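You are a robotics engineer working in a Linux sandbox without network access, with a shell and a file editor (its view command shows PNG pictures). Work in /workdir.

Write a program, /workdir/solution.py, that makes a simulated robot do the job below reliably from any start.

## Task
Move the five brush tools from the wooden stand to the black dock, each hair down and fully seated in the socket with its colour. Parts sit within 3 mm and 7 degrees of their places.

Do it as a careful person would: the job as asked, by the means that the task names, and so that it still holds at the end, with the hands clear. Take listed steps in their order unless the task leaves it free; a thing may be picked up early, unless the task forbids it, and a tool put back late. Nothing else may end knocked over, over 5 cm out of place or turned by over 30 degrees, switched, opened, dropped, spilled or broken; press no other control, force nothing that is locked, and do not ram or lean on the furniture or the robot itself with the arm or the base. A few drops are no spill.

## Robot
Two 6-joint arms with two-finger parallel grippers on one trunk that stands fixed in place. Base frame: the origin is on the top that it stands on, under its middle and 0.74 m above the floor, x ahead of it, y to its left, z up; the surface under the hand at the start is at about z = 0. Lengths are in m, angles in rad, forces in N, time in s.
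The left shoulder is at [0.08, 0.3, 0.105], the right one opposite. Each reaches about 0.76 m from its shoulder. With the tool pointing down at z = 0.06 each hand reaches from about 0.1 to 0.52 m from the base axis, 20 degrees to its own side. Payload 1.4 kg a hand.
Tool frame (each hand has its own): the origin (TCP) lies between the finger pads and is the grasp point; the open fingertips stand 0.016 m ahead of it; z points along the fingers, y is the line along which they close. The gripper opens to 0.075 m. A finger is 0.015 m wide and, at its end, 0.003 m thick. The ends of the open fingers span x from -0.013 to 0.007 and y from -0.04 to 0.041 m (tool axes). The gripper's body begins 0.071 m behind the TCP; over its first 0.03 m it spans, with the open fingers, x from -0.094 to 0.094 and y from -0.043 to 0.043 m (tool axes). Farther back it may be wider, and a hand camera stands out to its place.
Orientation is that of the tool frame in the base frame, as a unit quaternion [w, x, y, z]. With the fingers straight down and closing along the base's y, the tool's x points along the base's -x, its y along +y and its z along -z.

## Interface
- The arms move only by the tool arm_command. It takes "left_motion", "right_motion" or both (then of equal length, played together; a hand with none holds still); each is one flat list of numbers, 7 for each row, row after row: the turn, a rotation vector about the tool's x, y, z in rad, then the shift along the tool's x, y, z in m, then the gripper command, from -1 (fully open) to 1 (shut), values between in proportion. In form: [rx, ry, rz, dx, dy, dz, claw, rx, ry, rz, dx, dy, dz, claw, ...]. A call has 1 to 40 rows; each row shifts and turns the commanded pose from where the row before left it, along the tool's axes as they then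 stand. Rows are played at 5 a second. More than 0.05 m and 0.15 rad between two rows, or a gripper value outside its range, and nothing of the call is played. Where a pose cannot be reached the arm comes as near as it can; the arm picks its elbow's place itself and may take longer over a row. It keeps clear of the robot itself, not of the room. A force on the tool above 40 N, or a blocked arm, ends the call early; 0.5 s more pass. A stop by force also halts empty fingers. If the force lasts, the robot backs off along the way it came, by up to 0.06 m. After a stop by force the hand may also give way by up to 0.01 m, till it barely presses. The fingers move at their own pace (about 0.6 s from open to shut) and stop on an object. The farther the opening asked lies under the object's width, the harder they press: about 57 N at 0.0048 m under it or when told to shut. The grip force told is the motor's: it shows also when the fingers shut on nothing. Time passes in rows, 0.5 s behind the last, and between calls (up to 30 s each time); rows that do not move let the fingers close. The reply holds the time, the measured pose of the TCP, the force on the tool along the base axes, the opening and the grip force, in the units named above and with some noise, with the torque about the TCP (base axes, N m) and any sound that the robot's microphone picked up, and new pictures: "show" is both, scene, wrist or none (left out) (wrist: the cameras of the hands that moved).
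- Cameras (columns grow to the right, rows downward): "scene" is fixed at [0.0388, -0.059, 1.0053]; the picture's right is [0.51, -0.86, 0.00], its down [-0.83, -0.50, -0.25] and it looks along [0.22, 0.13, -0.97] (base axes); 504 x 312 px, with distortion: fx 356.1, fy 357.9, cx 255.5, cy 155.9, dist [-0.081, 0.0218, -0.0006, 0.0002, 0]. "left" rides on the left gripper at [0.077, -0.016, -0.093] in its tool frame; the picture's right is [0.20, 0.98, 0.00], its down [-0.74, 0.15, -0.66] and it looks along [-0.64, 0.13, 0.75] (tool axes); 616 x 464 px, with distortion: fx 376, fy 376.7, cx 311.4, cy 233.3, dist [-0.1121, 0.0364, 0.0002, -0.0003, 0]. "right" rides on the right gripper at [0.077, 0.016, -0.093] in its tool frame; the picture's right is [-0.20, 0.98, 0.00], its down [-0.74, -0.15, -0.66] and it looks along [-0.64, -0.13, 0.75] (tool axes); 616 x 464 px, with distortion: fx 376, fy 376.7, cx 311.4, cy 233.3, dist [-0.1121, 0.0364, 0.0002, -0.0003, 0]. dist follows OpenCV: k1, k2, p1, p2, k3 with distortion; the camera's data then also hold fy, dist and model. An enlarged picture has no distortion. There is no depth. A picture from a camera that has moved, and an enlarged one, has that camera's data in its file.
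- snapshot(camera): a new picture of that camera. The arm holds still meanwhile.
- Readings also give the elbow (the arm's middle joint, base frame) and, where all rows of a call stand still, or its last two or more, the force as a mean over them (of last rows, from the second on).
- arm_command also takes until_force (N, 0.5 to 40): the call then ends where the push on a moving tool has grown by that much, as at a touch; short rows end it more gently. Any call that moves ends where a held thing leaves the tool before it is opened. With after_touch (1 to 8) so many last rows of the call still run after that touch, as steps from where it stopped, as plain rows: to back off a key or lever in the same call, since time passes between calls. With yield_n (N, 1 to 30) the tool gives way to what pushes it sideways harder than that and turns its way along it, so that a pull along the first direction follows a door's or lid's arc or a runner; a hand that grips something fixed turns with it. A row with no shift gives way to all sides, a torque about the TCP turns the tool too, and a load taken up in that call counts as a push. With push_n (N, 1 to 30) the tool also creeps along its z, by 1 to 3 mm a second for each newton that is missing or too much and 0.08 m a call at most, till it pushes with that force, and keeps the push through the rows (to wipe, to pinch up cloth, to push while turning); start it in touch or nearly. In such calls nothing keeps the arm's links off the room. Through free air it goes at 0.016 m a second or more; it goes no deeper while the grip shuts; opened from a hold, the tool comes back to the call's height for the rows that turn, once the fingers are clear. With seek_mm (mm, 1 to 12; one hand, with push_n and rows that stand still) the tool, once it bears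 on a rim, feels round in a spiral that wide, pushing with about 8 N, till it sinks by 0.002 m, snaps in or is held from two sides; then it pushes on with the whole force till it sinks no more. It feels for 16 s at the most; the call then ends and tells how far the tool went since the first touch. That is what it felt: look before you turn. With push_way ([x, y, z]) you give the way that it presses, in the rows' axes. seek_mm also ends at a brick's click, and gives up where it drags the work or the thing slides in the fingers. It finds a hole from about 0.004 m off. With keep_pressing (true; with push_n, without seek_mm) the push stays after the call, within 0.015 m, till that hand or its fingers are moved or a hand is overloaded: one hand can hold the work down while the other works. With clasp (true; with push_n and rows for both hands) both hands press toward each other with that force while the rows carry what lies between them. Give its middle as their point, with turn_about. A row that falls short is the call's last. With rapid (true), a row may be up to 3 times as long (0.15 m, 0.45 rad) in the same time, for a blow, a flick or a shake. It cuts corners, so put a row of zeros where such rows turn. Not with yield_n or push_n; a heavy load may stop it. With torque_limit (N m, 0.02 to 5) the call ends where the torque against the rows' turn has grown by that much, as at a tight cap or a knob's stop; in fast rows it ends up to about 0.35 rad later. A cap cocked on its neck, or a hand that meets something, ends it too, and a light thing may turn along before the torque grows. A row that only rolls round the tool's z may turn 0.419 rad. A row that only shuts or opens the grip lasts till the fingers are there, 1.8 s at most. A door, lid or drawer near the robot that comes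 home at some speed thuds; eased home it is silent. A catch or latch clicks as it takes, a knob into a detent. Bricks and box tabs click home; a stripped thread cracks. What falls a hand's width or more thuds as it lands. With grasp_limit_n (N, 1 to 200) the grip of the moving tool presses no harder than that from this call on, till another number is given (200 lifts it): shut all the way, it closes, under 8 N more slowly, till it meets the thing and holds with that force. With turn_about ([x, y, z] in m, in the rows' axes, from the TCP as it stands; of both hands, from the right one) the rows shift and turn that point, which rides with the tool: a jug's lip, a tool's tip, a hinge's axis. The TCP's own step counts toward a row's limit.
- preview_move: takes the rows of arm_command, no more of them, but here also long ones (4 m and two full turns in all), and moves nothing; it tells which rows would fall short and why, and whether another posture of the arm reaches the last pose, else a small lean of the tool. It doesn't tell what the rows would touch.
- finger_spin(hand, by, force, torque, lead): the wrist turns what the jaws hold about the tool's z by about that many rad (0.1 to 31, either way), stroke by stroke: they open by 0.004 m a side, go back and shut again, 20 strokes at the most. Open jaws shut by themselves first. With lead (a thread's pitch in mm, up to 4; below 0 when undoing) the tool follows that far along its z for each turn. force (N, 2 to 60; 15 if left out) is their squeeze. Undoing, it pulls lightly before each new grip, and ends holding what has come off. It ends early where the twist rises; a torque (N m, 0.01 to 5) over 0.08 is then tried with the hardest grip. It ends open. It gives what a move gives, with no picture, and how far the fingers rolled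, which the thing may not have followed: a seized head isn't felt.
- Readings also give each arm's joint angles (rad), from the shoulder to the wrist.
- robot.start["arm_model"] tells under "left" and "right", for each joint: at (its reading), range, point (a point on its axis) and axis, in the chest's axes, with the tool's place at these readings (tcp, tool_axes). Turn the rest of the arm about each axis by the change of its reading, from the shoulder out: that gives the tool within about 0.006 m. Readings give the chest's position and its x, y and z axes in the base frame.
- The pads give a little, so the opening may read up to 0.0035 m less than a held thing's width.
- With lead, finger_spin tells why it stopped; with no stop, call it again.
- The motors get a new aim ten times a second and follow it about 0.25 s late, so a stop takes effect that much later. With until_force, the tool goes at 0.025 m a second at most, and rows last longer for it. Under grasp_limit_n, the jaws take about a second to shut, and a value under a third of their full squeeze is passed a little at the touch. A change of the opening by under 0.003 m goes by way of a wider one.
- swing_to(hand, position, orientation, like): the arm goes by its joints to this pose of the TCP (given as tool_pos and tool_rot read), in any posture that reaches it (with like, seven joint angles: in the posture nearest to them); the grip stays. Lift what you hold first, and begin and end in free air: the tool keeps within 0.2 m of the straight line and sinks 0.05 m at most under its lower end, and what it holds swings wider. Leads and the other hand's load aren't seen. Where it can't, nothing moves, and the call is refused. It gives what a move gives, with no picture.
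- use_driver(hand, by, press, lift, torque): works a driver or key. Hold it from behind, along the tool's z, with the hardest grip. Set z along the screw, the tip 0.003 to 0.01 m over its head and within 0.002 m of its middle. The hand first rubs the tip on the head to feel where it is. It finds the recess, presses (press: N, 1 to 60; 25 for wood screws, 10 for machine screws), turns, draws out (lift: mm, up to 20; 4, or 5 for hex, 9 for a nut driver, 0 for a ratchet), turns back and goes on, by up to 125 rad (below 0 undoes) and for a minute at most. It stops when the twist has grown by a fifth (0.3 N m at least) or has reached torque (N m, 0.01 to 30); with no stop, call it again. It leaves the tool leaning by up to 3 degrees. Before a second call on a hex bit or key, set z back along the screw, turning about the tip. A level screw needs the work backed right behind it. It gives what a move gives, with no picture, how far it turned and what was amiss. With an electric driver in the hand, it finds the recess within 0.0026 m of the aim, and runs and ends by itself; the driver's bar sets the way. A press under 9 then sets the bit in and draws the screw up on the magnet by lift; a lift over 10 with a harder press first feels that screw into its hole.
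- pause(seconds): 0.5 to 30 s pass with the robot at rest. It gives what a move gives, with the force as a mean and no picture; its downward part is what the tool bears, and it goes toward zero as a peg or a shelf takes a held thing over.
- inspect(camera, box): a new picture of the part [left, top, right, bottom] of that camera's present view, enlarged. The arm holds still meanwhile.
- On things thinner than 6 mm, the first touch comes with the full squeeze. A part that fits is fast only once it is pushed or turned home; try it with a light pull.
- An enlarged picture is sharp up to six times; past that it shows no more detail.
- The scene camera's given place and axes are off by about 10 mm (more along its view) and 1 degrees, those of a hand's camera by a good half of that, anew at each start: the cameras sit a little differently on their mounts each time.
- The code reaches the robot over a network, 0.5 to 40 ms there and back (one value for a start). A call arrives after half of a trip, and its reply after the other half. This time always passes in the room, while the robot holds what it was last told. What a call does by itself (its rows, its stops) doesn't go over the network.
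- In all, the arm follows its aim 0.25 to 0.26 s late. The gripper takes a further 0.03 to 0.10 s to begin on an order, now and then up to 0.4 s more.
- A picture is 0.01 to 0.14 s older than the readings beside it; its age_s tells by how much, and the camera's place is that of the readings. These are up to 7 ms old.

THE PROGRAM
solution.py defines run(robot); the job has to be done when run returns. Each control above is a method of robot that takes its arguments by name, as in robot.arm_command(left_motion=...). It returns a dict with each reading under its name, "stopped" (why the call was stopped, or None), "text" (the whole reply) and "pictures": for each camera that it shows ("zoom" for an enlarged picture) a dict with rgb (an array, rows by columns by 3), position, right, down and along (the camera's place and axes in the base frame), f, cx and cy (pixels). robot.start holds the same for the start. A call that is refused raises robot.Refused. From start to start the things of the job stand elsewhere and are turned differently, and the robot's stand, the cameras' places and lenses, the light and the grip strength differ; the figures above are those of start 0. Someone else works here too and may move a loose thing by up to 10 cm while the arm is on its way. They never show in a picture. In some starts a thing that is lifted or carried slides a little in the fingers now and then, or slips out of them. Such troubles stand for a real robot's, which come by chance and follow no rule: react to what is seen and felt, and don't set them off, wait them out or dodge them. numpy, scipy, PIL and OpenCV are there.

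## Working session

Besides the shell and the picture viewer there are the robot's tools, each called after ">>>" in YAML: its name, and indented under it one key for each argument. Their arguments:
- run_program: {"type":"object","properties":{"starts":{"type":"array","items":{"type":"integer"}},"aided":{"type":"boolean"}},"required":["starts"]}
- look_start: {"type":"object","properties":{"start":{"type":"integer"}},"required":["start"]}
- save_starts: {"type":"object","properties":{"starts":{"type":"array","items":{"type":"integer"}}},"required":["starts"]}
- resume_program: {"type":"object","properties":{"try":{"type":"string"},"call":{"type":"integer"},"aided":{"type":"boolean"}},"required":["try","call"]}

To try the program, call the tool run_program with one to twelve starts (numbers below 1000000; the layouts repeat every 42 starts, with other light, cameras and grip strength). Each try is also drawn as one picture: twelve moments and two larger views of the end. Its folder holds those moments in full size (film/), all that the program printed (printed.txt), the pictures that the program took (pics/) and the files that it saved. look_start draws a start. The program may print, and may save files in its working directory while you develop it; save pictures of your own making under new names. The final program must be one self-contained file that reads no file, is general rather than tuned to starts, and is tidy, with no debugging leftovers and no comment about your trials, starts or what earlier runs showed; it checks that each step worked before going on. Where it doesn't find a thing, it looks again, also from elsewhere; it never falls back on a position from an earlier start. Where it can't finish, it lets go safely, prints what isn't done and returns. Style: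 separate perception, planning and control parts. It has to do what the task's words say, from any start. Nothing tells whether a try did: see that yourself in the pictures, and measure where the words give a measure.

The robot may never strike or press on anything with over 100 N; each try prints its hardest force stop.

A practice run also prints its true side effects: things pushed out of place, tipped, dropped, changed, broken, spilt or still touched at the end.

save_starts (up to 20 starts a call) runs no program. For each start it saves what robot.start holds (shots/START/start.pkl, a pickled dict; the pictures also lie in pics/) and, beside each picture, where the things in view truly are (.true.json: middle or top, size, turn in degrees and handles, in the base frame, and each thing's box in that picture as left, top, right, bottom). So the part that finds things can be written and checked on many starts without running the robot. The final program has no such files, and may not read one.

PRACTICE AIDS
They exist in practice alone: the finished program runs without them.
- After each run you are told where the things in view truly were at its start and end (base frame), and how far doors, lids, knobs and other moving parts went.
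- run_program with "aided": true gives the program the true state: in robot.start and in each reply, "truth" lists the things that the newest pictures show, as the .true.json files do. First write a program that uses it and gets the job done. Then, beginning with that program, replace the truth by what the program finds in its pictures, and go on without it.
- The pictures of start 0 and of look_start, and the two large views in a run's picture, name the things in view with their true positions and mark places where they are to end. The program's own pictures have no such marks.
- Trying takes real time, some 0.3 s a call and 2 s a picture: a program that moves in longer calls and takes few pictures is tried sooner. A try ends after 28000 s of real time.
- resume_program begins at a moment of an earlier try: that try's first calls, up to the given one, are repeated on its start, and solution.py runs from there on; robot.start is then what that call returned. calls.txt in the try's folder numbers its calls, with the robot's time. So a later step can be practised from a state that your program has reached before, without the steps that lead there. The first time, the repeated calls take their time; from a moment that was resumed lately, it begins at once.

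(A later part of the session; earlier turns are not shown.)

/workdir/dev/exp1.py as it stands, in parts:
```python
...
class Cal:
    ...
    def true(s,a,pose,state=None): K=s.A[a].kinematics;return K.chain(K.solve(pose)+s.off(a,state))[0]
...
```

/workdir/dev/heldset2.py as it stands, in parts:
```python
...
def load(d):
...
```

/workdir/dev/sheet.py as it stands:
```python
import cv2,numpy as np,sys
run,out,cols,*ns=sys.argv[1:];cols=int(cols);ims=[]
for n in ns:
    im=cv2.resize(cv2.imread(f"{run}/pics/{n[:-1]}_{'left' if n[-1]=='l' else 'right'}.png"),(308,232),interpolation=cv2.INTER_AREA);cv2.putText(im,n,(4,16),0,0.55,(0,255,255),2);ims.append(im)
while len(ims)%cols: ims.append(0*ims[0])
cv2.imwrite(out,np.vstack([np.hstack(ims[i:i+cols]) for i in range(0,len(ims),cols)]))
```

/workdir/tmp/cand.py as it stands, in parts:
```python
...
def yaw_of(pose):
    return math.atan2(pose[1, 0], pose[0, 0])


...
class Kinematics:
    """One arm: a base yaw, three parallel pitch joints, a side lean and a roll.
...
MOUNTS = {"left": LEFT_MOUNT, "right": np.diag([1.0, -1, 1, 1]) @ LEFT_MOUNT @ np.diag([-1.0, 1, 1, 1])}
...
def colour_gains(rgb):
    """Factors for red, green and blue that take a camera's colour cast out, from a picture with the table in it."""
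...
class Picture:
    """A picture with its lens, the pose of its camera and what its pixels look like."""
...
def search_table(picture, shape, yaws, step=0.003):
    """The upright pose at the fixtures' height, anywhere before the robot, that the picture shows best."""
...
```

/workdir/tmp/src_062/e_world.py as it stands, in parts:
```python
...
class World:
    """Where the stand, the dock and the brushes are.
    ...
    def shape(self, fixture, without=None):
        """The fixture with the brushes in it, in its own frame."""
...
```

```bash
cd /workdir; ls runs/062_start6021/pics | grep png | head -30 | tr '\n' ' '; python - <<'E'
import cv2,numpy as np,glob
fs=sorted(glob.glob('runs/062_start6021/pics/*_left.png')+glob.glob('runs/062_start6021/pics/*_right.png'))[:6]
print(fs)
ims=[cv2.imread(f) for f in fs]
cv2.imwrite('tmp/v.png',cv2.resize(np.vstack([np.hstack(ims[:3]),np.hstack(ims[3:6])]),None,fx=0.8,fy=0.8,interpolation=cv2.INTER_AREA))
E
cat src/c_vision.py
```

```text
000_left.png 000_right.png 000_scene.png 004_left.png 009_right.png 014_left.png 019_right.png 023_left.png 027_right.png 031_left.png 035_right.png 040_left.png 045_right.png 049_left.png 053_right.png 057_left.png 061_right.png 065_left.png 069_right.png 073_left.png 076_right.png 080_left.png 084_right.png 088_left.png 092_right.png 095_left.png 099_right.png 102_left.png 106_right.png 110_left.png ['runs/062_start6021/pics/000_left.png', 'runs/062_start6021/pics/000_right.png', 'runs/062_start6021/pics/004_left.png', 'runs/062_start6021/pics/009_right.png', 'runs/062_start6021/pics/014_left.png', 'runs/062_start6021/pics/019_right.png']
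# ---------------------------------------------------------------- perception: pictures and fitting

TABLE_TINT = np.array([-0.18, 0.01, 0.17])  # logarithms of the pale blue table's red, green and blue, less their mean


def ramp(value, zero, one):
    return np.clip((value - zero) / (one - zero), 0, 1)


def colour_gains(rgb):
    """Factors for red, green and blue that take a camera's colour cast out, from a picture with the table in it."""
    pixels = cv2.resize(np.float32(rgb), None, fx=0.25, fy=0.25, interpolation=cv2.INTER_AREA).reshape(-1, 3) + 2
    tints = np.log(pixels) - np.log(pixels).mean(axis=1, keepdims=True)
    blueness = tints[:, 2] - tints[:, 0]
    pale = (blueness < 0.65) & (pixels.max(axis=1) >= np.median(pixels))
    table = pale & (blueness > np.percentile(blueness[pale], 90) - 0.12)
    return np.exp(np.clip(TABLE_TINT - np.median(tints[table], axis=0), -0.13, 0.13))


def surface_maps(rgb):
    """For each kind of surface, how much each pixel looks like it, from 0 to 1."""
    hue, sat, val = cv2.split(cv2.cvtColor(rgb, cv2.COLOR_RGB2HSV))

    def within(middle, width, fade):
        return ramp(np.abs((hue - middle + 180) % 360 - 180), width + fade, width)

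    level = np.clip(np.percentile(val, 80) / 0.7, 0.7, 1.25)
    lit, bluish = ramp(val, 0.09, 0.15), within(210, 30, 20)
    colourless = ramp(sat + 0.2 * bluish, 0.38, 0.28)
    white, shaded = (colourless * ramp(val / level, *span) for span in ((0.38, 0.5), (0.26, 0.4)))
    dark = ramp(val / level, 0.45, 0.33) * ramp(sat * val, 0.12, 0.07)
    wood = within(30, 9, 5) * ramp(sat, 0.22, 0.32) * ramp(sat, 0.85, 0.72) * ramp(val, 0.12, 0.2)
    vivid = [within(0, 11, 6) * ramp(sat, 0.42, 0.55) * lit,
             within(51, 11, 4) * ramp(sat + ramp(hue, 42, 50) * 0.2, 0.55, 0.68) * lit,
             within(120, 35, 20) * ramp(sat, 0.22, 0.34) * lit,
             within(228, 12, 6) * ramp(sat + ramp(hue, 215, 224) * 0.1, 0.42, 0.54) * lit]
    paint = np.max([*vivid, 0.5 * white], axis=0)
    return dict(zip(SURFACES, np.float32([*vivid, white, shaded, paint, wood, 1 - wood, dark, np.full_like(val, 0.5)])))


def sampled(image, pixels):
    """Values of the image at a two-dimensional array of pixels; zero outside it."""
    return cv2.remap(image, pixels.astype(np.float32), None, cv2.INTER_LINEAR)


class Picture:
    """A picture with its lens, the pose of its camera and what its pixels look like."""

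    def __init__(self, data, pose=None):
        self.rgb = cv2.GaussianBlur(np.float32(data["rgb"]) / 255, (0, 0), 0.8)
        self.size = np.array(self.rgb.shape[1::-1])
        self.focal = np.array([data["f"], data.get("fy", data["f"])])
        self.centre = np.array([data["cx"], data["cy"]])
        self.dist = data.get("dist", np.zeros(5))
        if pose is None:
            axes = np.array([data["right"], data["down"], data["along"]]).T
            pose = frame(Rotation.from_matrix(axes).as_matrix(), data["position"])
        self.pose = pose
        self.maps = surface_maps(self.rgb)
        self.hidden = np.zeros(self.rgb.shape[:2], np.uint8)

    @property
    def eye(self):
        return self.pose[:3, 3]

    def bending(self, flat):
        square = (flat ** 2).sum(axis=-1, keepdims=True)
        return 1 + self.dist[0] * square + self.dist[1] * square ** 2

    def project(self, points):
        seen = moved(inverse(self.pose), points)
        flat = np.clip(seen[..., :2] / np.maximum(seen[..., 2:], 1e-3), -3, 3)
        return np.where(seen[..., 2:] > 0.01, self.centre + self.focal * flat * self.bending(flat), -1e4)

    def rays(self, pixels):
        """Unit vectors from the eye through the pixels."""
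        flat = bent = (pixels - self.centre) / self.focal
        for _ in range(5):
            flat = bent / self.bending(flat)
        rays = np.c_[flat, np.ones(len(flat))] @ self.pose[:3, :3].T
        return rays / np.linalg.norm(rays, axis=1, keepdims=True)

    def frames(self, pixels, border):
        return ((pixels > border) & (pixels < self.size - 1 - border)).all(axis=-1)

    def shows(self, pixels):
        """Which pixels lie in the picture and are not behind the hand's own fingers."""
        column, row = np.moveaxis(np.clip(pixels, 0, self.size - 1).astype(int), -1, 0)
        return self.frames(pixels, 4) & (self.hidden[row, column] == 0)

    def hide(self, points):
        hull = cv2.convexHull(np.int32(self.project(points)))
        cv2.fillConvexPoly(self.hidden, hull, 1)
        cv2.polylines(self.hidden, [hull], True, 1, 7)

    def copy(self):
        picture = copy.copy(self)
        picture.hidden = self.hidden.copy()
        return picture

    def in_shade(self):
        """A copy in which grey counts as white."""
        picture = self.copy()
        picture.maps = {**self.maps, "white": self.maps["shaded"]}
        return picture

    def endings(self, surface, blur):
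        """For each pixel, a vector of about unit length at most along which the surface ends there.

        Any surface ends wherever the colour changes from one row to the next.
        """
        if surface == "any":
            change = np.linalg.norm(np.gradient(cv2.blur(self.rgb, (3, 1)), axis=0), axis=2)
            slopes = np.dstack([0 * change, change / (cv2.dilate(change, np.ones((11, 1))) + 0.025) / 2])
        else:
            slopes = -np.dstack(np.gradient(self.maps[surface])[::-1])
        slopes[self.hidden > 0] = 0
        return cv2.GaussianBlur(slopes, (0, 0), blur) * math.sqrt(2 * math.pi * (1 + blur ** 2))

    def likeness_at(self, surface, points, others=()):
        """How much those of the points that are in view look like the surface."""
        pixels = self.project(points)
        clear = self.shows(pixels)
        for box in others:
            clear &= box.entry(self.eye, points) > 0.975
        return sampled(self.maps[surface], pixels[None, clear]).mean() if clear.any() else 0.0


# A thing's pose as a picture shows it, with the share and the number of its edge points that agree.
Fit = namedtuple("Fit", "pose share count")
# Points along edges: in space, in the picture, the way out of the surface there, and what each counts.
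Edges = namedtuple("Edges", "points pixels normals surfaces weights")


def even_steps(picture, start, end):
    """Shares of a line's length that lie a few pixels apart in the picture, and that length in pixels."""
    near, far = np.linalg.norm([start - picture.eye, end - picture.eye], axis=1)
    angle = math.acos(np.clip((start - picture.eye) @ (end - picture.eye) / (near * far), -1, 1 - 1e-12))
    count = max(2, int(angle * picture.focal[0] / 5))
    sines = np.sin(angle * np.arange(1, count + 1) / (count + 1))
    return near * sines / (near * sines + far * sines[::-1]), angle * picture.focal[0]


def expected_edges(picture, shape, others, border=None):
    """Those edges of a placed shape that the picture should show, or with border, nearly show."""
    rows = []
    for start, end, outward, surface in shape.edges(picture.eye):
        shares, length = even_steps(picture, start, end)
        weight = 1.0 if surface == "any" else min(1.0, length / 30) * max(1.0, length / 100)
        rows += [(*(start + share * (end - start)), *(end - start), *outward, SURFACES.index(surface), weight / len(shares))
                 for share in shares]
    rows = np.array(rows).reshape(-1, 11)
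    pixels = picture.project(rows[:, :3])
    rows = rows[picture.shows(pixels) if border is None else picture.frames(pixels, -border)]
    for box in shape.boxes + list(others):
        entry = box.entry(picture.eye, rows[:, :3] + 0.001 * rows[:, 6:9])
        alike = rows[:, 9] == SURFACES.index(box.surface) if box.surface else False
        rows = rows[(entry > 0.975) & ~(alike & np.isfinite(entry))]
    points, along, outward = rows[:, :3], rows[:, 3:6], rows[:, 6:9]
    pixels = picture.project(points)
    tangents = picture.project(points + 0.01 * along) - pixels
    normals = tangents[:, ::-1] * (1, -1) / (np.linalg.norm(tangents, axis=1, keepdims=True) + 1e-12)
    normals *= np.sign(((picture.project(points + 0.001 * outward) - pixels) * normals).sum(axis=1))[:, None]
    return Edges(points, pixels, normals, rows[:, 9].astype(int), rows[:, 10])


def find_edges(picture, edges, reach):
    """How far along each normal the surface really ends, and whether an end was found at all."""
    _, pixels, normals, surfaces, _ = edges
    steps = np.arange(-reach - 4, reach + 4.01, 0.5)
    track = pixels[:, None] + steps[:, None] * normals[:, None]
    colour, like = sampled(picture.rgb, track), np.zeros(track.shape[:2], np.float32)
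    for surface in set(surfaces):
        like[surfaces == surface] = sampled(picture.maps[SURFACES[surface]], track[surfaces == surface])
    like = cv2.blur(like, (4, 1))
    change = np.zeros_like(like)
    change[:, 1:-1] = np.linalg.norm(colour[:, 2:] - colour[:, :-2], axis=2)
    peak = (change[:, 8:-8] >= change[:, 7:-9]) & (change[:, 8:-8] >= change[:, 9:-7])
    inside, outside = like[:, 3:-13], like[:, 14:-2]
    score = peak * inside * (1 - 0.85 * outside) * ramp(change[:, 8:-8], 0.008, 0.06)
    score *= picture.shows(track[:, 8:-8]) * np.exp(-0.7 * (steps[8:-8] / reach) ** 2)
    best, index = score.argmax(axis=1) + 8, np.arange(len(score))[:, None]
    window = best[:, None] + np.arange(-3, 4)
    weights = change[index, window] ** 3 + 1e-12
    return (weights * steps[window]).sum(axis=1) / weights.sum(axis=1), score.max(axis=1) > 0.12


def covariance_of(*spreads):
    return np.diag(np.square(spreads))


def fit_pose(picture, shape, guess, doubt, reaches, pivot=None, others=(), start=None):
    """Moves a shape from the guess, or from start, until its edges lie on those of the picture.

    doubt is the covariance of the guess: turns about the pivot's axes, then shifts along them.
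    """
    pivot = guess if pivot is None else pivot
    local, stiffness = inverse(pivot) @ guess, np.linalg.inv(doubt)
    step = np.zeros(6) if start is None else offset(pivot, start @ inverse(local))
    for reach in reaches:
        now = nudged(pivot, step)
        edges = expected_edges(picture, shape.placed(now @ local), others)
        if len(edges.points) < 12:
            return Fit(guess, 0.0, 0)
        distances, found = find_edges(picture, edges, reach)
        trials = [moved(nudged(pivot, step + 1e-5 * unit) @ inverse(now), edges.points) for unit in np.eye(6)]
        slopes = ((picture.project(np.array(trials)) - edges.pixels) * edges.normals).sum(axis=2).T / 1e-5
        change = np.zeros(6)
        for width in np.geomspace(reach, max(0.7, reach / 5), 5):
            weights = found * edges.weights / (1 + ((distances - slopes @ change) / width) ** 2) ** 2 / (0.7 * width)
            change = np.linalg.solve(slopes.T @ (weights[:, None] * slopes) + stiffness,
                                     slopes.T @ (weights * distances) - stiffness @ step)
        step += change
    agree = found & (np.abs(distances - slopes @ change) < 1.5)
    return Fit(nudged(pivot, step) @ local, np.average(agree, weights=edges.weights), int(agree.sum()))


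def search_pose(picture, shape, guess, doubt, blur, pivot, others=()):
    """Narrows a swarm of poses around the guess until the shape's edges show best. Returns a score and that pose."""
    edges = expected_edges(picture, shape.placed(guess), others, border=10 * blur)
    thinning = 1 + len(edges.points) // 250
    points, _, normals, surfaces, weights = (column[::thinning] for column in edges)
    points, pulls = moved(inverse(pivot), points), normals * weights[:, None] * thinning
    random, spread = np.random.default_rng(0), np.linalg.cholesky(doubt)
    swarm = random.normal(size=(6000, 6))
    for share, survivors in ((1.0, 200), (0.6, 60), (0.35, 20), (0.25, 10), (0.2, 5)):
        steps = swarm @ spread.T
        places = points @ Rotation.from_rotvec(steps[:, :3]).as_matrix().transpose(0, 2, 1) + steps[:, None, 3:]
        pixels = picture.project(moved(pivot, places))
        scores = -0.1 * (swarm ** 2).sum(axis=1)
        for surface in set(surfaces):
            own = surfaces == surface
            scores += np.einsum("nmi,mi->n", sampled(picture.endings(SURFACES[surface], blur * share), pixels[:, own]),
                                pulls[own])
        best = swarm[np.argsort(-scores)[:survivors]]
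        swarm = np.vstack([best, np.repeat(best, 1800 // survivors, axis=0) + random.normal(size=(1800, 6)) * 0.2 * share])
    return scores.max(), nudged(pivot, spread @ best[0]) @ inverse(pivot) @ guess


def search_table(picture, shape, yaws, step=0.003):
    """The upright pose at the fixtures' height, anywhere before the robot, that the picture shows best."""
    border = round(0.17 / step)
    xs, ys = np.arange(-0.05, 0.67, step), np.arange(-0.62, 0.62, step)
    planes = {}
    for point, surface in shape.spots:
        if (surface, point[2]) not in planes:
            places = np.stack(np.meshgrid(xs, ys, TOP + point[2], indexing="ij"), axis=-1)[:, :, 0]
            planes[surface, point[2]] = sampled(picture.maps[surface], picture.project(places))
    best = (0.0, np.eye(4))
    for yaw in yaws:
        found, rot = {}, rotation([0, 0, yaw])
        for point, surface in shape.spots:
            row, column = border + np.rint(rot @ point / step)[:2].astype(int)
            found.setdefault(surface, []).append(
                planes[surface, point[2]][row:row + len(xs) - 2 * border, column:column + len(ys) - 2 * border])
        scores = np.prod([sum(values) / len(values) for values in found.values()], axis=0)
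        row, column = np.unravel_index(scores.argmax(), scores.shape)
        if scores.max() > best[0]:
            best = scores.max(), upright((xs[border + row], ys[border + column], TOP), yaw)
    return best
```

View /workdir/tmp/v.png

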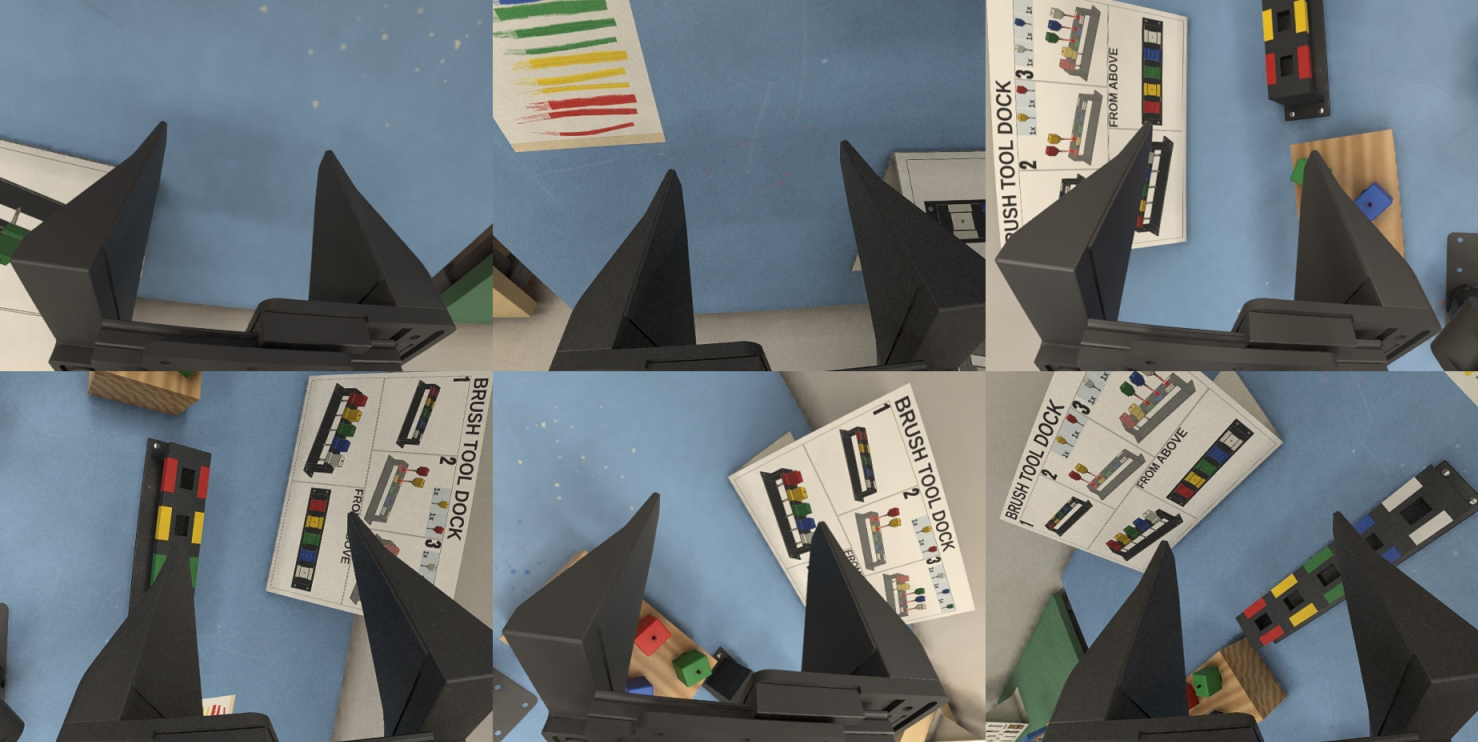

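```bash
cd /workdir; cat src/g_paths.py | sed -n '60,141p'; cat src/d_finding.py; cat dev/replay.py | head -60
```

```text
        way.append(pose)
    return way + [end]


def before_seat(kinematics, seat_pose, grip, height, neighbours=()):
    """A pose above a seat and, if reach and neighbours allow, so far back that the hand's camera has it in view."""
    tool = seat_pose @ grip
    height = max(height, CLEAR_HEIGHT + 0.005 - moved(tool, LEFT_MOUNT[:3, 3])[2])
    for distance in (0.055, 0.04, 0.025, 0.01):
        spot = shifted(seat_pose, -distance * heading_of(tool))
        pose = over_seat(kinematics, spot, grip, height)
        if pose is not None and all(box.distance(raised(spot, 0.03)[:3, 3]) > 0.02 for box in neighbours):
            return pose
    return over_seat(kinematics, seat_pose, grip, height)


def park_pose(kinematics):
    """A pose beside the arm's own base, clear of the work."""
    bearing = 0.75 * np.sign(kinematics.base[1])
    x, y = kinematics.base[:2] + 0.19 * np.array([math.cos(bearing), math.sin(bearing)])
    return hand_pose((x, y, 0.25), bearing, 0.45)


def viewpoints(kinematics, view, points, tip, others):
    """Tool poses from which the hand's camera sees the points well: the best, then the best from other sides.

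    view is a picture of that camera in tool axes; others are boxes that may hide the points.
    """
    middle, room = points.mean(axis=0), 0.17
    low, high = kinematics.low + room, kinematics.high - room
    yaw = kinematics.zero[0] + kinematics.signs[0] * kinematics.bearing(middle)
    low[:5] = yaw - 1.0, low[1], 1.0, high[3] - 0.5, kinematics.zero[4] - 0.65
    high[[0, 1, 4]] = yaw + 1.0, 0.5, kinematics.zero[4] + 0.65
    joints = np.random.default_rng(0).uniform(low, high, (120000, 6))
    poses = kinematics.true_pose(joints)
    tips, cameras, wrists = poses @ np.r_[tip, 1], poses @ view.pose, poses @ np.r_[kinematics.wrist_in_tool, 1]
    yaws = kinematics.signs[0] * (joints[:, 0] - kinematics.zero[0])
    ahead = (wrists[:, 0] - kinematics.base[0]) * np.cos(yaws) + (wrists[:, 1] - kinematics.base[1]) * np.sin(yaws)
    usable = (np.minimum(tips[:, 2], cameras[:, 2, 3]) > CLEAR_HEIGHT + 0.025) & (cameras[:, 2, 2] < -0.4)
    usable &= (ahead > 0.08) & (kinematics.wrist_room(*wrists[:, :2].T) > 0.04)
    for x, y in (tips[:, :2].T, cameras[:, :2, 3].T):
        usable &= (0.08 < x) & (x < np.clip(middle[0] + 0.03, 0.28, CLEAR_TO + 0.04)) & (np.hypot(x, y) > 0.15)
    if not usable.any():
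        return
    poses, eyes = poses[usable][:30000], cameras[usable][:30000, None, :3, 3]
    free = cv2.distanceTransform(np.pad(1 - view.hidden[1:-1, 1:-1], 1), cv2.DIST_L2, 3)
    framed = ramp(sampled(free, view.project((points - poses[:, None, :3, 3]) @ poses[:, :3, :3])), 0, 40)
    for box in others:
        framed *= box.entry(eyes, points) > 1
    rays = points - eyes
    lengths = np.linalg.norm(rays, axis=2)
    scores = (framed * ramp(-rays[..., 2] / lengths, -0.2, 0.85) * ramp(lengths, 1.6, 0.28)).mean(axis=1)
    while scores.any():
        pose = poses[scores.argmax()]
        yield pose
        scores[(poses[:, :3, :3] * pose[:3, :3]).sum(axis=(1, 2)) > 1 + 2 * math.cos(0.9)] = 0


def half_table(kinematics):
    """Points all over the part of the table that lies before an arm, at the fixtures' height."""
    side = np.sign(kinematics.base[1])
    return np.array([(x, side * y, TOP) for x in np.linspace(0.12, 0.46, 8) for y in np.linspace(-0.08, 0.42, 11)])


def fixture_points(fixture, pose):
    length, width = STAND if fixture == "stand" else DOCK
    return moved(pose, [(x * length, y * width, 0.015) for x in np.linspace(-0.5, 0.5, 5) for y in (-0.5, 0, 0.5)])


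def looks_around(place, half):
    """The points of a square around a place, once with each choice of viewpoint."""
    steps = np.linspace(-half, half, 4)
    points = np.array([(place[0] + x, place[1] + y, place[2]) for x in steps for y in steps])
    return [(points, choice) for choice in range(3)]


def looks_over_table(place):
    """Looks that cover the table, beginning at a place and going outward."""
    middles = sorted(itertools.product((0.17, 0.42), (-0.36, -0.12, 0.12, 0.36), (0.02,)),
                     key=lambda middle: math.dist(middle, place))
    wide = [look for middle in middles for look in looks_around(middle, 0.11)]
    return looks_around((*place[:2], 0.02), 0.06) + sorted(wide, key=lambda look: look[1])
# ---------------------------------------------------------------- perception: finding things

# How far things may be off from where they are expected: turns, then shifts.
MOUNTED = covariance_of(0.015, 0.015, 0.015, 0.005, 0.005, 0.009)
SEATED = covariance_of(0.005, 0.005, 0.15, 0.001, 0.001, 0.0005)
ABOUT_SEATED = covariance_of(0.03, 0.03, 0.15, 0.004, 0.004, 0.003)
ASKEW = covariance_of(0.05, 0.05, 0.05, 0.001, 0.001, 0.006)
HELD = covariance_of(0.008, 0.09, 0.008, 0.004, 0.0006, 0.004)
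SLID = covariance_of(0.008, 0.15, 0.008, 0.008, 0.0006, 0.008)
SPOTTED = covariance_of(0.06, 0.06, 0.06, 0.008, 0.008, 0.025)

SURE_HELD = 13.5


def locate_mount(data, mount, opening):
    """Where a hand's camera really sits on its gripper, told by the fingers in its picture."""
    picture = Picture(data, mount)
    fingers = fingers_shape(opening, picture.eye)
    _, start = search_pose(picture, fingers, np.eye(4), MOUNTED, 10, mount)
    fit = fit_pose(picture, fingers, np.eye(4), MOUNTED, (6, 4, 3, 3), mount, start=start)
    return fit._replace(pose=inverse(fit.pose) @ mount)


def hand_picture(data, tool, mount, opening):
    picture = Picture(data, tool @ mount)
    for side in (-1, 1):
        picture.hide(moved(tool, finger_corners(side, opening)))
    return picture


def is_sure(fit, share):
    return fit.share >= share and fit.count >= 15


def locate_fixture(picture, shape, guess, others, doubt=None, pivot=None):
    """A fixture near the guess. Where its edges do not simply fall into place, they are searched for.

    Without a doubt given, the guess is one from this picture, which tells least about the distance.
    """
    if doubt is None:
        doubt, pivot = SPOTTED, frame(Rotation.align_vectors([guess[:3, 3] - picture.eye], [(0, 0, 1)])[0].as_matrix(), guess[:3, 3])
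    fit = fit_pose(picture, shape, guess, doubt, (14, 10, 7, 5, 3, 3), pivot, others)
    for widening, blur in ((1, 14), (0.3, 7), (3, 20), (0.3, 9)):
        if fit.share < 0.85:
            _, start = search_pose(picture, shape, guess if widening >= 1 else fit.pose, doubt * widening, blur, pivot, others)
            fit = max(fit, fit_pose(picture, shape, guess, doubt, (7, 5, 3, 3), pivot, others, start), key=lambda fit: fit.share)
    return fit


def locate_block(picture, colour, guess, others, doubt):
    """A brush that sits in a hole or socket."""
    return fit_pose(picture, block_shape(colour), guess, doubt, (12, 8, 5, 3), others=others)


def match_held(picture, colour, tool, others, guess, doubt=HELD, blur=4):
    """The score and the pose of a brush between the pads, which let it slide and turn only in their own plane."""
    shape = held_shape(colour, moved(inverse(guess), picture.eye))
    score, pose = search_pose(picture, shape, guess, doubt, blur, tool, others)
    return score + 6 * picture.likeness_at(colour, moved(pose, [point for point, _ in shape.spots]), others), pose


def locate_held(picture, colour, tool, guess, others):
    """The pose of the brush in a hand: near the guess, unless it clearly shows farther out or turned."""
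    picture = picture.in_shade()
    picture.hidden[:] = 0
    match = functools.partial(match_held, picture, colour, tool, others)
    score, pose = match(guess)
    if score > SURE_HELD:
        return pose
    slid, pads = shifted(guess, -0.014 * guess[:3, 2]), moved(tool, (0, 0, 0.01))
    seeds = [match(turned(slid, turn * tool[:3, 1], pads), SLID, 6)[1] for turn in np.linspace(-0.9, 0.9, 5)]
    best, other = max(map(match, seeds), key=lambda option: option[0])
    return other if best > score + 3 + 2 * gap(guess, other)[1] else pose


def read_labels(picture, dock, others):
    """The colours of the dock's sockets in their order, or None if they cannot be told."""
    spots = np.array([(x, y, 0) for x in (-0.012, 0, 0.012) for y in (-0.0215, 0.0215)])
    scores = np.array([[picture.likeness_at(colour, moved(dock, socket + spots), others) for colour in COLOURS]
                       for socket in OPENINGS["dock"]])
    rows, columns = linear_sum_assignment(-scores)
    return [COLOURS[column] for column in columns] if scores[rows, columns].min() > 0.3 else None


def read_blocks(picture, fixture, pose, colours, doubt, others):
    """Which of these brushes sit in the openings of a fixture: {colour: (index, yaw)}."""
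    places = [pose @ frame(place=opening) for opening in OPENINGS[fixture]]
    spots = np.array([point for point, _ in unknown_block_shape().spots])
    scores = np.array([[picture.likeness_at(colour, moved(place, spots), others) for colour in colours] for place in places])
    filled = [(index, colours[column]) for index, column in zip(*linear_sum_assignment(-scores))
              if scores[index, column] > 0.25]
    found = {}
    for index, colour in filled:
        around = [unknown_block_shape().boxes[0].placed(places[other]) for other, _ in filled if other != index]
        yaws = np.radians(np.arange(0, 180, 20)) if fixture == "stand" else [0.0]
        fits = [locate_block(picture, colour, places[index] @ upright((0, 0, 0), yaw), around + others, doubt) for yaw in yaws]
        fit = locate_block(picture, colour, max(fits, key=lambda fit: fit.share).pose, around + others, doubt)
        if fit.share > 0.5 and fit.count >= 8:
            found[colour] = int(index), yaw_of(inverse(pose) @ fit.pose) if fixture == "stand" else 0.0
    return found


def read_fixture(picture, fixture, bare, pose, colours, others):
    """The fixture of this bare shape near the pose, and the brushes in it: each helps to place the other."""
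    for doubt in (ABOUT_SEATED, ABOUT_SEATED, SEATED):
        blocks, shape = read_blocks(picture, fixture, pose, colours, doubt, others), bare
        for colour, (index, yaw) in blocks.items():
            shape += block_shape(colour).placed(upright(OPENINGS[fixture][index], yaw))
        fit = locate_fixture(picture, shape, pose, others)
        pose = fit.pose
    return fit, blocks
"""Re-runs the sightings of a recorded run through the present EKF and fits."""
from P import *
import P
def load(run):
    R=pickle.load(open(f'/workdir/runs/{run}/rec.pkl','rb'));F=pickle.load(open(f'/workdir/runs/{run}/fix.pkl','rb'));return R,F
def replay(run,show=True):
    R,F=load(run);st=R[0][2];K={a:Kinematics(st['arm_model'][a],np.array(st['chest position'])) for a in MOUNTS};w=World(K)
    SIG=[];last={};calls={};M={a:(MOUNTS[a],0) for a in MOUNTS};corr={};rows=[];ims=[]
    for f in F: calls.setdefault(f[0],[]).append(f)
    rep=st
    for n,(name,k,r) in enumerate(R):
        if name!='snapshot': rep=r;continue
        a=k['camera'];data=r['pictures'][a];op=rep[a+'_opening']
        if op>0.073 and M[a][1]<0.93:
            f=locate_mount(data,MOUNTS[a],op)
            if f.share>M[a][1]: M[a]=f.pose,f.share
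        if n not in calls: continue
        _,cam,hid,shape,guess,others,fit,*_=calls[n][-1];survey=len(calls[n])>1
        for b in list(shape.boxes)+list(others): b.__dict__.setdefault('outlined',True)
        if shape.boxes[0].surface=='dark': d=dock_shape(COLOURS);shape=Shape(d.boxes+shape.boxes[4:],d.lines,d.spots)
        fx='stand' if shape.boxes[0].surface=='wood' else 'dock';j=K[a].solve(tool_of(rep,a));tool=K[a].true_pose(j)
        p=hand_picture(data,tool,M[a][0],op);T=p.pose@inverse(cam);others=[b.placed(T) for b in others]
        if survey:
            f=locate_fixture(p,shape,T@fit[0],others)
            if fx not in w.found and f.share>0.75: w.put(fx,f.pose)
            if fx not in w.found: continue
        else: f=locate_fixture(p,shape,w.pose(fx),others,w.doubt(a,j,fx),tool)
        e=offset(w.tool_from(a,j,fx,w.state),inverse(f.pose)@tool);S=w.doubt(a,j,fx);m=e@np.linalg.solve(S,e)
        if show: print(n,a[0],fx,'S' if survey else ' ','%.2f %d (was %.2f)'%(f.share,f.count,fit[1]),fmt(e),'m %.0f'%m,'dock',np.round(w.state[27:29],4)*1e3 if survey else '')
        rows.append((n,survey,fx,f.share,f.count,m,*e))
        if f.share<0.72: cv2.imwrite('/workdir/tmp/r%s_%03d.jpg'%(run.split('start')[1],n),draw(p,[shape.placed(f.pose)],others,1.0))
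        if is_sure(f,0.75): SIG.append((a,j,fx,inverse(tool)@f.pose,survey,op,n))
        if is_sure(f,0.62): w.take_in(a,j,fx,inverse(tool)@f.pose)
    print(run,np.round(w.state[:24]*([57.3]*9+[1e3]*3+[57.3]*9+[1e3]*3),1).tolist() if show else '')
    pickle.dump(SIG,open(f'/workdir/tmp/sig_{run}.pkl','wb'))
    return rows
if __name__=='__main__':
    for r in sys.argv[1:]: replay(r)
```

```bash
cd /workdir; python - <<'E'
import cv2,numpy as np,glob
fs=['runs/062_start6021/pics/023_left.png','runs/062_start6021/pics/027_right.png']
ims=[cv2.imread(f) for f in fs]+[cv2.resize(cv2.imread('runs/062_start6021/pics/000_scene.png'),(750,464),interpolation=cv2.INTER_CUBIC)]
cv2.imwrite('tmp/v.png',cv2.resize(np.hstack(ims),None,fx=0.8,fy=0.8,interpolation=cv2.INTER_AREA))
E
ls shots | wc -l; ls shots | tr '\n' ' '
```

```text
53
0 1 10 11 12 13 14 15 16 17 18 19 2 20 21 22 23 24 25 26 27 28 29 3 30 3003 31 32 33 34 35 36 37 38 39 4 40 41 42 43 44 45 46 47 48 49 5 5045 6 7 7039 8 9 
```

View /workdir/tmp/v.png

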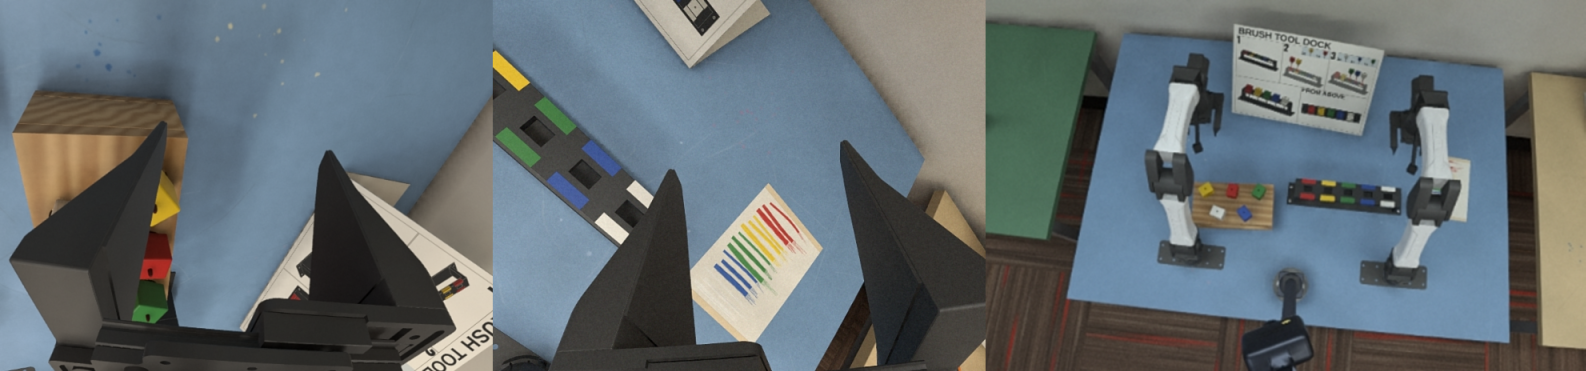

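```bash
cd /workdir/dev; cat > t_scene.py <<'E'
from P import *
import os,multiprocessing as mp
def one(n):
    st=pickle.load(open(f'/workdir/shots/{n}/start.pkl','rb'));d=st['pictures']['scene']
    tr=json.load(open(glob.glob(f'/workdir/shots/{n}/pics/*scene*.true.json')[0]))
    tr=tr if isinstance(tr,list) else tr.get('things',tr)
    p=Picture({**d,'rgb':d['rgb']*colour_gains(d['rgb'])})
    w=World({a:Kinematics(st['arm_model'][a],np.array(st['chest position'])) for a in MOUNTS})
    out=[]
    for fx in ('stand','dock'):
        s,pose=search_table(p,w.shape(fx),np.radians(np.arange(-180,180 if fx=='stand' else 0,2)))
        out.append((fx,round(float(s),2),np.round(pose[:2,3],3).tolist(),round(np.degrees(yaw_of(pose)))))
    t=[x for x in tr if 'stand' in str(x.get('name',''))]
    return n,out,[(x.get('middle'),x.get('turn',x.get('turned'))) for x in t]
if __name__=='__main__':
    with mp.Pool(os.cpu_count()) as pool:
        for r in pool.map(one,sorted(os.listdir('/workdir/shots'),key=int)): print(*r)
E
nproc; time python t_scene.py; cat ../src/e_world.py | sed -n 1,124p
```

```text
2
0 [('stand', 0.58, [0.289, 0.247], -70), ('dock', 0.86, [0.259, -0.107], -90)] [(None, None)]
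1 [('stand', 0.45, [0.244, 0.04], -80), ('dock', 0.75, [0.268, -0.272], -90)] [(None, None)]
2 [('stand', 0.75, [0.364, 0.151], -112), ('dock', 0.85, [0.319, -0.2], -90)] [(None, None)]
3 [('stand', 0.66, [0.361, 0.151], -104), ('dock', 0.82, [0.298, -0.185], -90)] [(None, None)]
4 [('stand', 0.6, [0.262, 0.262], -124), ('dock', 0.77, [0.256, -0.095], -90)] [(None, None)]
5 [('stand', 0.7, [0.22, 0.055], -100), ('dock', 0.71, [0.316, -0.305], -90)] [(None, None)]
6 [('stand', 0.67, [0.241, 0.121], -54), ('dock', 0.83, [0.331, -0.197], -90)] [(None, None)]
7 [('stand', 0.69, [0.289, 0.079], -66), ('dock', 0.76, [0.316, -0.266], -90)] [(None, None)]
8 [('stand', 0.71, [0.202, 0.028], -126), ('dock', 0.85, [0.331, -0.188], -90)] [(None, None)]
9 [('stand', 0.62, [0.31, 0.076], -110), ('dock', 0.78, [0.325, -0.287], -90)] [(None, None)]
10 [('stand', 0.5, [0.391, 0.16], -88), ('dock', 0.68, [0.334, -0.206], -90)] [(None, None)]
11 [('stand', 0.52, [0.247, 0.127], -76), ('dock', 0.79, [0.268, -0.233], -90)] [(None, None)]
12 [('stand', 0.51, [0.367, 0.106], -94), ('dock', 0.76, [0.319, -0.224], -90)] [(None, None)]
13 [('stand', 0.71, [0.181, 0.064], -100), ('dock', 0.74, [0.277, -0.221], -90)] [(None, None)]
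14 [('stand', 0.46, [0.28, 0.19], -116), ('dock', 0.82, [0.31, -0.179], -90)] [(None, None)]
15 [('stand', 0.71, [0.226, 0.184], -86), ('dock', 0.85, [0.289, -0.14], -90)] [(None, None)]
16 [('stand', 0.63, [0.352, 0.241], -92), ('dock', 0.88, [0.277, -0.083], -90)] [(None, None)]
17 [('stand', 0.6, [0.391, 0.154], -116), ('dock', 0.84, [0.334, -0.191], -90)] [(None, None)]
18 [('stand', 0.64, [0.253, 0.043], -108), ('dock', 0.43, [0.322, -0.302], -92)] [(None, None)]
19 [('stand', 0.62, [0.199, 0.109], -60), ('dock', 0.75, [0.295, -0.227], -90)] [(None, None)]
20 [('stand', 0.49, [0.364, 0.127], -68), ('dock', 0.27, [0.475, 0.07], -180)] [(None, None)]
21 [('stand', 0.48, [0.232, 0.118], -116), ('dock', 0.84, [0.31, -0.203], -90)] [(None, None)]
22 [('stand', 0.67, [0.337, 0.199], -112), ('dock', 0.77, [0.346, -0.176], -90)] [(None, None)]
23 [('stand', 0.69, [0.262, 0.064], -60), ('dock', 0.39, [0.328, -0.293], -88)] [(None, None)]
24 [('stand', 0.69, [0.34, 0.184], -80), ('dock', 0.78, [0.319, -0.197], -90)] [(None, None)]
25 [('stand', 0.42, [0.358, 0.118], -98), ('dock', 0.72, [0.283, -0.17], -90)] [(None, None)]
26 [('stand', 0.47, [0.217, 0.067], -100), ('dock', 0.81, [0.334, -0.2], -90)] [(None, None)]
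27 [('stand', 0.49, [0.352, 0.103], -64), ('dock', 0.76, [0.313, -0.203], -90)] [(None, None)]
28 [('stand', 0.48, [0.355, 0.175], -82), ('dock', 0.78, [0.34, -0.179], -90)] [(None, None)]
29 [('stand', 0.72, [0.37, 0.172], -98), ('dock', 0.89, [0.295, -0.182], -90)] [(None, None)]
30 [('stand', 0.51, [0.358, 0.208], -114), ('dock', 0.38, [0.328, -0.185], -90)] [(None, None)]
31 [('stand', 0.5, [0.328, 0.139], -88), ('dock', 0.82, [0.259, -0.233], -90)] [(None, None)]
32 [('stand', 0.31, [0.214, 0.061], 86), ('dock', 0.57, [0.28, -0.221], -88)] [(None, None)]
33 [('stand', 0.3, [0.19, 0.016], 112), ('dock', 0.7, [0.319, -0.245], -90)] [(None, None)]
34 [('stand', 0.56, [0.313, 0.034], -74), ('dock', 0.45, [0.334, -0.284], -90)] [(None, None)]
35 [('stand', 0.65, [0.355, 0.073], -94), ('dock', 0.73, [0.337, -0.305], -90)] [(None, None)]
36 [('stand', 0.73, [0.172, 0.031], -114), ('dock', 0.5, [0.268, -0.221], -90)] [(None, None)]
37 [('stand', 0.63, [0.28, 0.241], -118), ('dock', 0.86, [0.289, -0.134], -90)] [(None, None)]
38 [('stand', 0.25, [0.385, 0.157], 136), ('dock', 0.34, [0.358, -0.194], -94)] [(None, None)]
39 [('stand', 0.7, [0.322, 0.055], -52), ('dock', 0.75, [0.343, -0.296], -90)] [(None, None)]
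40 [('stand', 0.34, [0.328, 0.196], -86), ('dock', 0.44, [0.322, -0.197], -90)] [(None, None)]
41 [('stand', 0.64, [0.214, 0.112], -116), ('dock', 0.73, [0.322, -0.176], -90)] [(None, None)]
42 [('stand', 0.58, [0.307, 0.214], -70), ('dock', 0.88, [0.28, -0.143], -90)] [(None, None)]
43 [('stand', 0.66, [0.25, 0.01], -80), ('dock', 0.56, [0.268, -0.299], -90)] [(None, None)]
44 [('stand', 0.68, [0.379, 0.163], -110), ('dock', 0.88, [0.349, -0.185], -90)] [(None, None)]
45 [('stand', 0.7, [0.394, 0.142], -104), ('dock', 0.83, [0.334, -0.191], -90)] [(None, None)]
46 [('stand', 0.69, [0.301, 0.283], -122), ('dock', 0.88, [0.283, -0.08], -90)] [(None, None)]
47 [('stand', 0.57, [0.238, 0.082], -100), ('dock', 0.67, [0.343, -0.281], -90)] [(None, None)]
48 [('stand', 0.59, [0.235, 0.136], -52), ('dock', 0.77, [0.322, -0.176], -90)] [(None, None)]
49 [('stand', 0.71, [0.295, 0.082], -64), ('dock', 0.68, [0.328, -0.26], -90)] [(None, None)]
3003 [('stand', 0.64, [0.226, 0.124], -114), ('dock', 0.57, [0.316, -0.2], -90)] [(None, None)]
5045 [('stand', 0.53, [0.214, 0.064], -98), ('dock', 0.61, [0.313, -0.293], -90)] [(None, None)]
7039 [('stand', 0.78, [0.352, 0.091], -102), ('dock', 0.87, [0.28, -0.203], -90)] [(None, None)]
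# ---------------------------------------------------------------- perception: what is known of the world

Seat = namedtuple("Seat", "fixture index yaw")


class World:
    """Where the stand, the dock and the brushes are.

    A Kalman filter over all sightings estimates the two fixtures' places (x, y, yaw) together with
    the errors of the arms' readings.
    """

    PARTS = {"left": slice(0, 12), "right": slice(12, 24), "stand": slice(24, 27), "dock": slice(27, 30)}
    ARM_SPREAD = [0.012, 0.015, 0.015, 0.05, 0.03, 0.04, 0.006, 0.012, 0.002, 0.012, 0.003, 0.004]
    PLACE_SPREAD = [0.03, 0.03, 0.1]
    PLAY = covariance_of(0.007, 0.007, 0.007, 0.0016, 0.0016, 0.0016)  # what the arms' errors leave unexplained
    CREEP = covariance_of(0.0005, 0.0005, 0.003)  # how far the loose stand may shift between two sightings
    SURPRISE = 25

    def __init__(self, kinematics):
        self.kinematics = kinematics
        self.covariance = covariance_of(*self.ARM_SPREAD * 2, *self.PLACE_SPREAD * 2)
        self.state = np.zeros(len(self.covariance))
        self.labels = ["paint"] * len(COLOURS)
        self.seats = {}
        self.loose = {}  # the poses, as far as they are known, of brushes that lie about
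        self.unproven = set()  # brushes that no close look has shown to be fully seated since they were gripped
        self.found = set()

    def pose(self, fixture, state=None):
        x, y, yaw = (self.state if state is None else state)[self.PARTS[fixture]]
        return upright((x, y, TOP), yaw)

    def seat_pose(self, seat):
        return self.pose(seat.fixture) @ upright(OPENINGS[seat.fixture][seat.index], seat.yaw)

    def goal(self, colour):
        return Seat("dock", self.labels.index(colour), 0.0)

    def is_home(self, colour):
        return colour in self.seats and self.seats[colour][:2] == self.goal(colour)[:2]

    def colours_in(self, fixture):
        return [colour for colour, seat in self.seats.items() if seat.fixture == fixture]

    def shape(self, fixture, without=None):
        """The fixture with the brushes in it, in its own frame."""
        shape = stand_shape() if fixture == "stand" else dock_shape(self.labels)
        for colour, seat in self.seats.items():
            if seat.fixture == fixture and colour != without:
                shape += block_shape(colour).placed(upright(OPENINGS[fixture][seat.index], seat.yaw))
        for opening in OPENINGS[fixture] if fixture == "stand" and fixture not in self.found else ():
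            shape += unknown_block_shape().placed(frame(place=opening))
        return shape

    def boxes(self, fixture, without=None):
        """What of a fixture and its brushes may hide other things."""
        boxes = self.shape(fixture, without).boxes if fixture in self.found else []
        return [box.placed(self.pose(fixture)) for box in boxes]

    def loose_boxes(self, without=None):
        return [box.placed(pose) for colour, pose in self.loose.items() if colour != without
                for box in brush_shape(colour).boxes]

    def robot_boxes(self):
        """The robot's pole, and its arms' feet and shoulders."""
        boxes = [Box(None, (0.1, 0.1, 1.2), (0, 0, 0))]
        for x, y, _ in (kinematics.base for kinematics in self.kinematics.values()):
            boxes += [Box(None, (0.095, 0.235, 0.11), (x, y, 0)), Box(None, (0.1, 0.1, 0.44), (x, y, 0), 0.05),
                      Box(None, (0.146, 0.146, 0.112), (x, y, 0.105), 0.056)]
        return boxes

    def solids(self):
        """The fixtures as if they were solid, and the brushes in them."""
        boxes = [Box(None, (*size, TOP), (0, 0, -TOP / 2), pose=self.pose(fixture))
                 for fixture, size in (("stand", STAND), ("dock", DOCK))]
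        return boxes + [self.room_of(seat) for seat in self.seats.values()]

    def room_of(self, seat):
        """What a brush takes up above its seat."""
        return Box(None, (*BLOCK[:2], KNOB_TOP), (0, 0, KNOB_TOP / 2), pose=self.seat_pose(seat))

    def label_boxes(self, colour):
        socket = self.seat_pose(self.goal(colour))
        return [Box(None, (*LABEL, DOCK_PLATE), (0, side * (DOCK[1] - LABEL[1]) / 2, -DOCK_PLATE / 2), pose=socket)
                for side in (-1, 1)]

    def put(self, fixture, pose):
        """Forgets where the fixture was and takes it to be near this pose."""
        part = self.PARTS[fixture]
        self.found.add(fixture)
        self.state[part] = pose[0, 3], pose[1, 3], yaw_of(pose)
        self.covariance[part, :] = self.covariance[:, part] = 0
        self.covariance[part, part] = covariance_of(*self.PLACE_SPREAD)

    def tool_from(self, side, joints, fixture, state):
        """The pose of a tool in a fixture's frame."""
        return inverse(self.pose(fixture, state)) @ self.kinematics[side].true_pose(joints, state[self.PARTS[side]])

    def slopes(self, *sighting):
        tool = self.tool_from(*sighting, self.state)
        trials = self.state + 1e-5 * np.eye(len(self.state))
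        return np.array([offset(tool, self.tool_from(*sighting, trial)) for trial in trials]).T / 1e-5

    def doubt(self, *sighting):
        """The covariance, in tool axes, of where an arm at its joint readings should see a fixture."""
        slopes = self.slopes(*sighting)
        return slopes @ self.covariance @ slopes.T + self.PLAY

    def take_in(self, side, joints, fixture, seen):
        """Learns from the fixture's pose as seen in tool axes. Returns the tool's pose that this tells."""
        sighting, loose = (side, joints, fixture), self.PARTS["stand"]
        error = offset(self.tool_from(*sighting, self.state), inverse(seen))
        if fixture == "stand" and error @ np.linalg.solve(self.doubt(*sighting), error) > self.SURPRISE:
            self.put("stand", self.kinematics[side].true_pose(joints) @ seen)
            error = offset(self.tool_from(*sighting, self.state), inverse(seen))
        slopes = self.slopes(*sighting)
        gain = self.covariance @ slopes.T @ np.linalg.inv(self.doubt(*sighting))
        self.state += gain @ error
        self.covariance -= gain @ slopes @ self.covariance
        self.covariance[loose, loose] += self.CREEP
        for arm, kinematics in self.kinematics.items():
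            kinematics.calibrate(self.state[self.PARTS[arm]].copy())
        return self.pose(fixture) @ inverse(seen)
real	0m8.702s
user	0m15.217s
sys	0m0.329s
```

```bash
cd /workdir; ls runs/062_start6025/pics | grep png | tr '\n' ' '; cat runs/062_start6025/printed.txt | head -20
```

```text
000_left.png 000_right.png 000_scene.png 004_left.png 006_left.png 011_right.png 013_right.png 016_right.png 019_right.png 022_right.png 029_right.png 033_right.png 042_right.png 045_right.png 048_right.png 055_right.png 058_right.png 065_right.png 068_right.png 071_right.png 078_right.png 082_right.png 089_right.png 092_right.png 095_right.png 101_right.png 106_right.png 112_right.png 116_left.png 120_left.png 126_left.png 129_left.png 132_left.png 135_left.png 138_left.png 140_left.png 142_left.png 145_left.png 152_left.png 154_left.png 158_left.png 163_right.png 167_left.png 169_left.png 171_left.png 177_left.png 179_left.png 189_left.png 192_left.png 194_left.png 198_right.png 201_left.png 203_left.png 206_left.png 210_left.png 212_left.png 225_left.png 227_left.png 230_left.png 233_left.png 238_left.png 240_left.png 247_left.png 250_left.png 254_left.png 258_left.png 260_left.png 264_left.png 266_left.png 268_left.png 271_left.png 274_left.png 276_left.png 279_left.png 282_left.png 285_right.png 287_right.png 291_left.png 293_left.png 295_left.png 297_left.png 301_left.png 303_left.png 307_left.png 316_left.png 318_left.png 321_left.png 324_left.png 329_left.png 332_left.png 340_left.png 344_left.png 346_left.png 348_left.png 351_left.png 354_right.png 356_right.png 363_left.png 365_left.png 369_left.png 372_left.png 374_left.png 376_left.png 378_left.png 382_right.png 385_left.png 387_left.png 390_left.png 395_left.png 397_left.png 409_left.png 411_left.png 413_left.png 417_right.png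 419_right.png 421_right.png 423_right.png 426_right.png 431_right.png 433_right.png 440_right.png 444_right.png 451_right.png 455_left.png 457_left.png 461_right.png 468_right.png 478_right.png 480_right.png 484_right.png 491_right.png 495_right.png 502_right.png 504_right.png Trying again: the stand is not where it was
Trying again: the blue brush has slipped out of the fingers
Trying again: the blue brush has slipped out of the fingers
Trying again: the stand is not where it was
Trying again: the stand is not where it was
Trying again: the stand is not where it was
Trying again: the stand is not where it was
Trying again: the stand is not where it was
Trying again: the stand is not where it was
Trying again: the blue brush has slipped out of the fingers
Trying again: the stand is not where it was
All five brushes are seated in their sockets.
```

```bash
cd /workdir; python dev/sheet.py runs/062_start6025 tmp/v.png 5 112r 116l 120l 126l 129l 132l 135l 138l 140l 142l 145l 152l 154l 158l 163r 167l 169l 171l 177l 179l 189l 192l 194l 198r 201l
```

```text
(no output)
```

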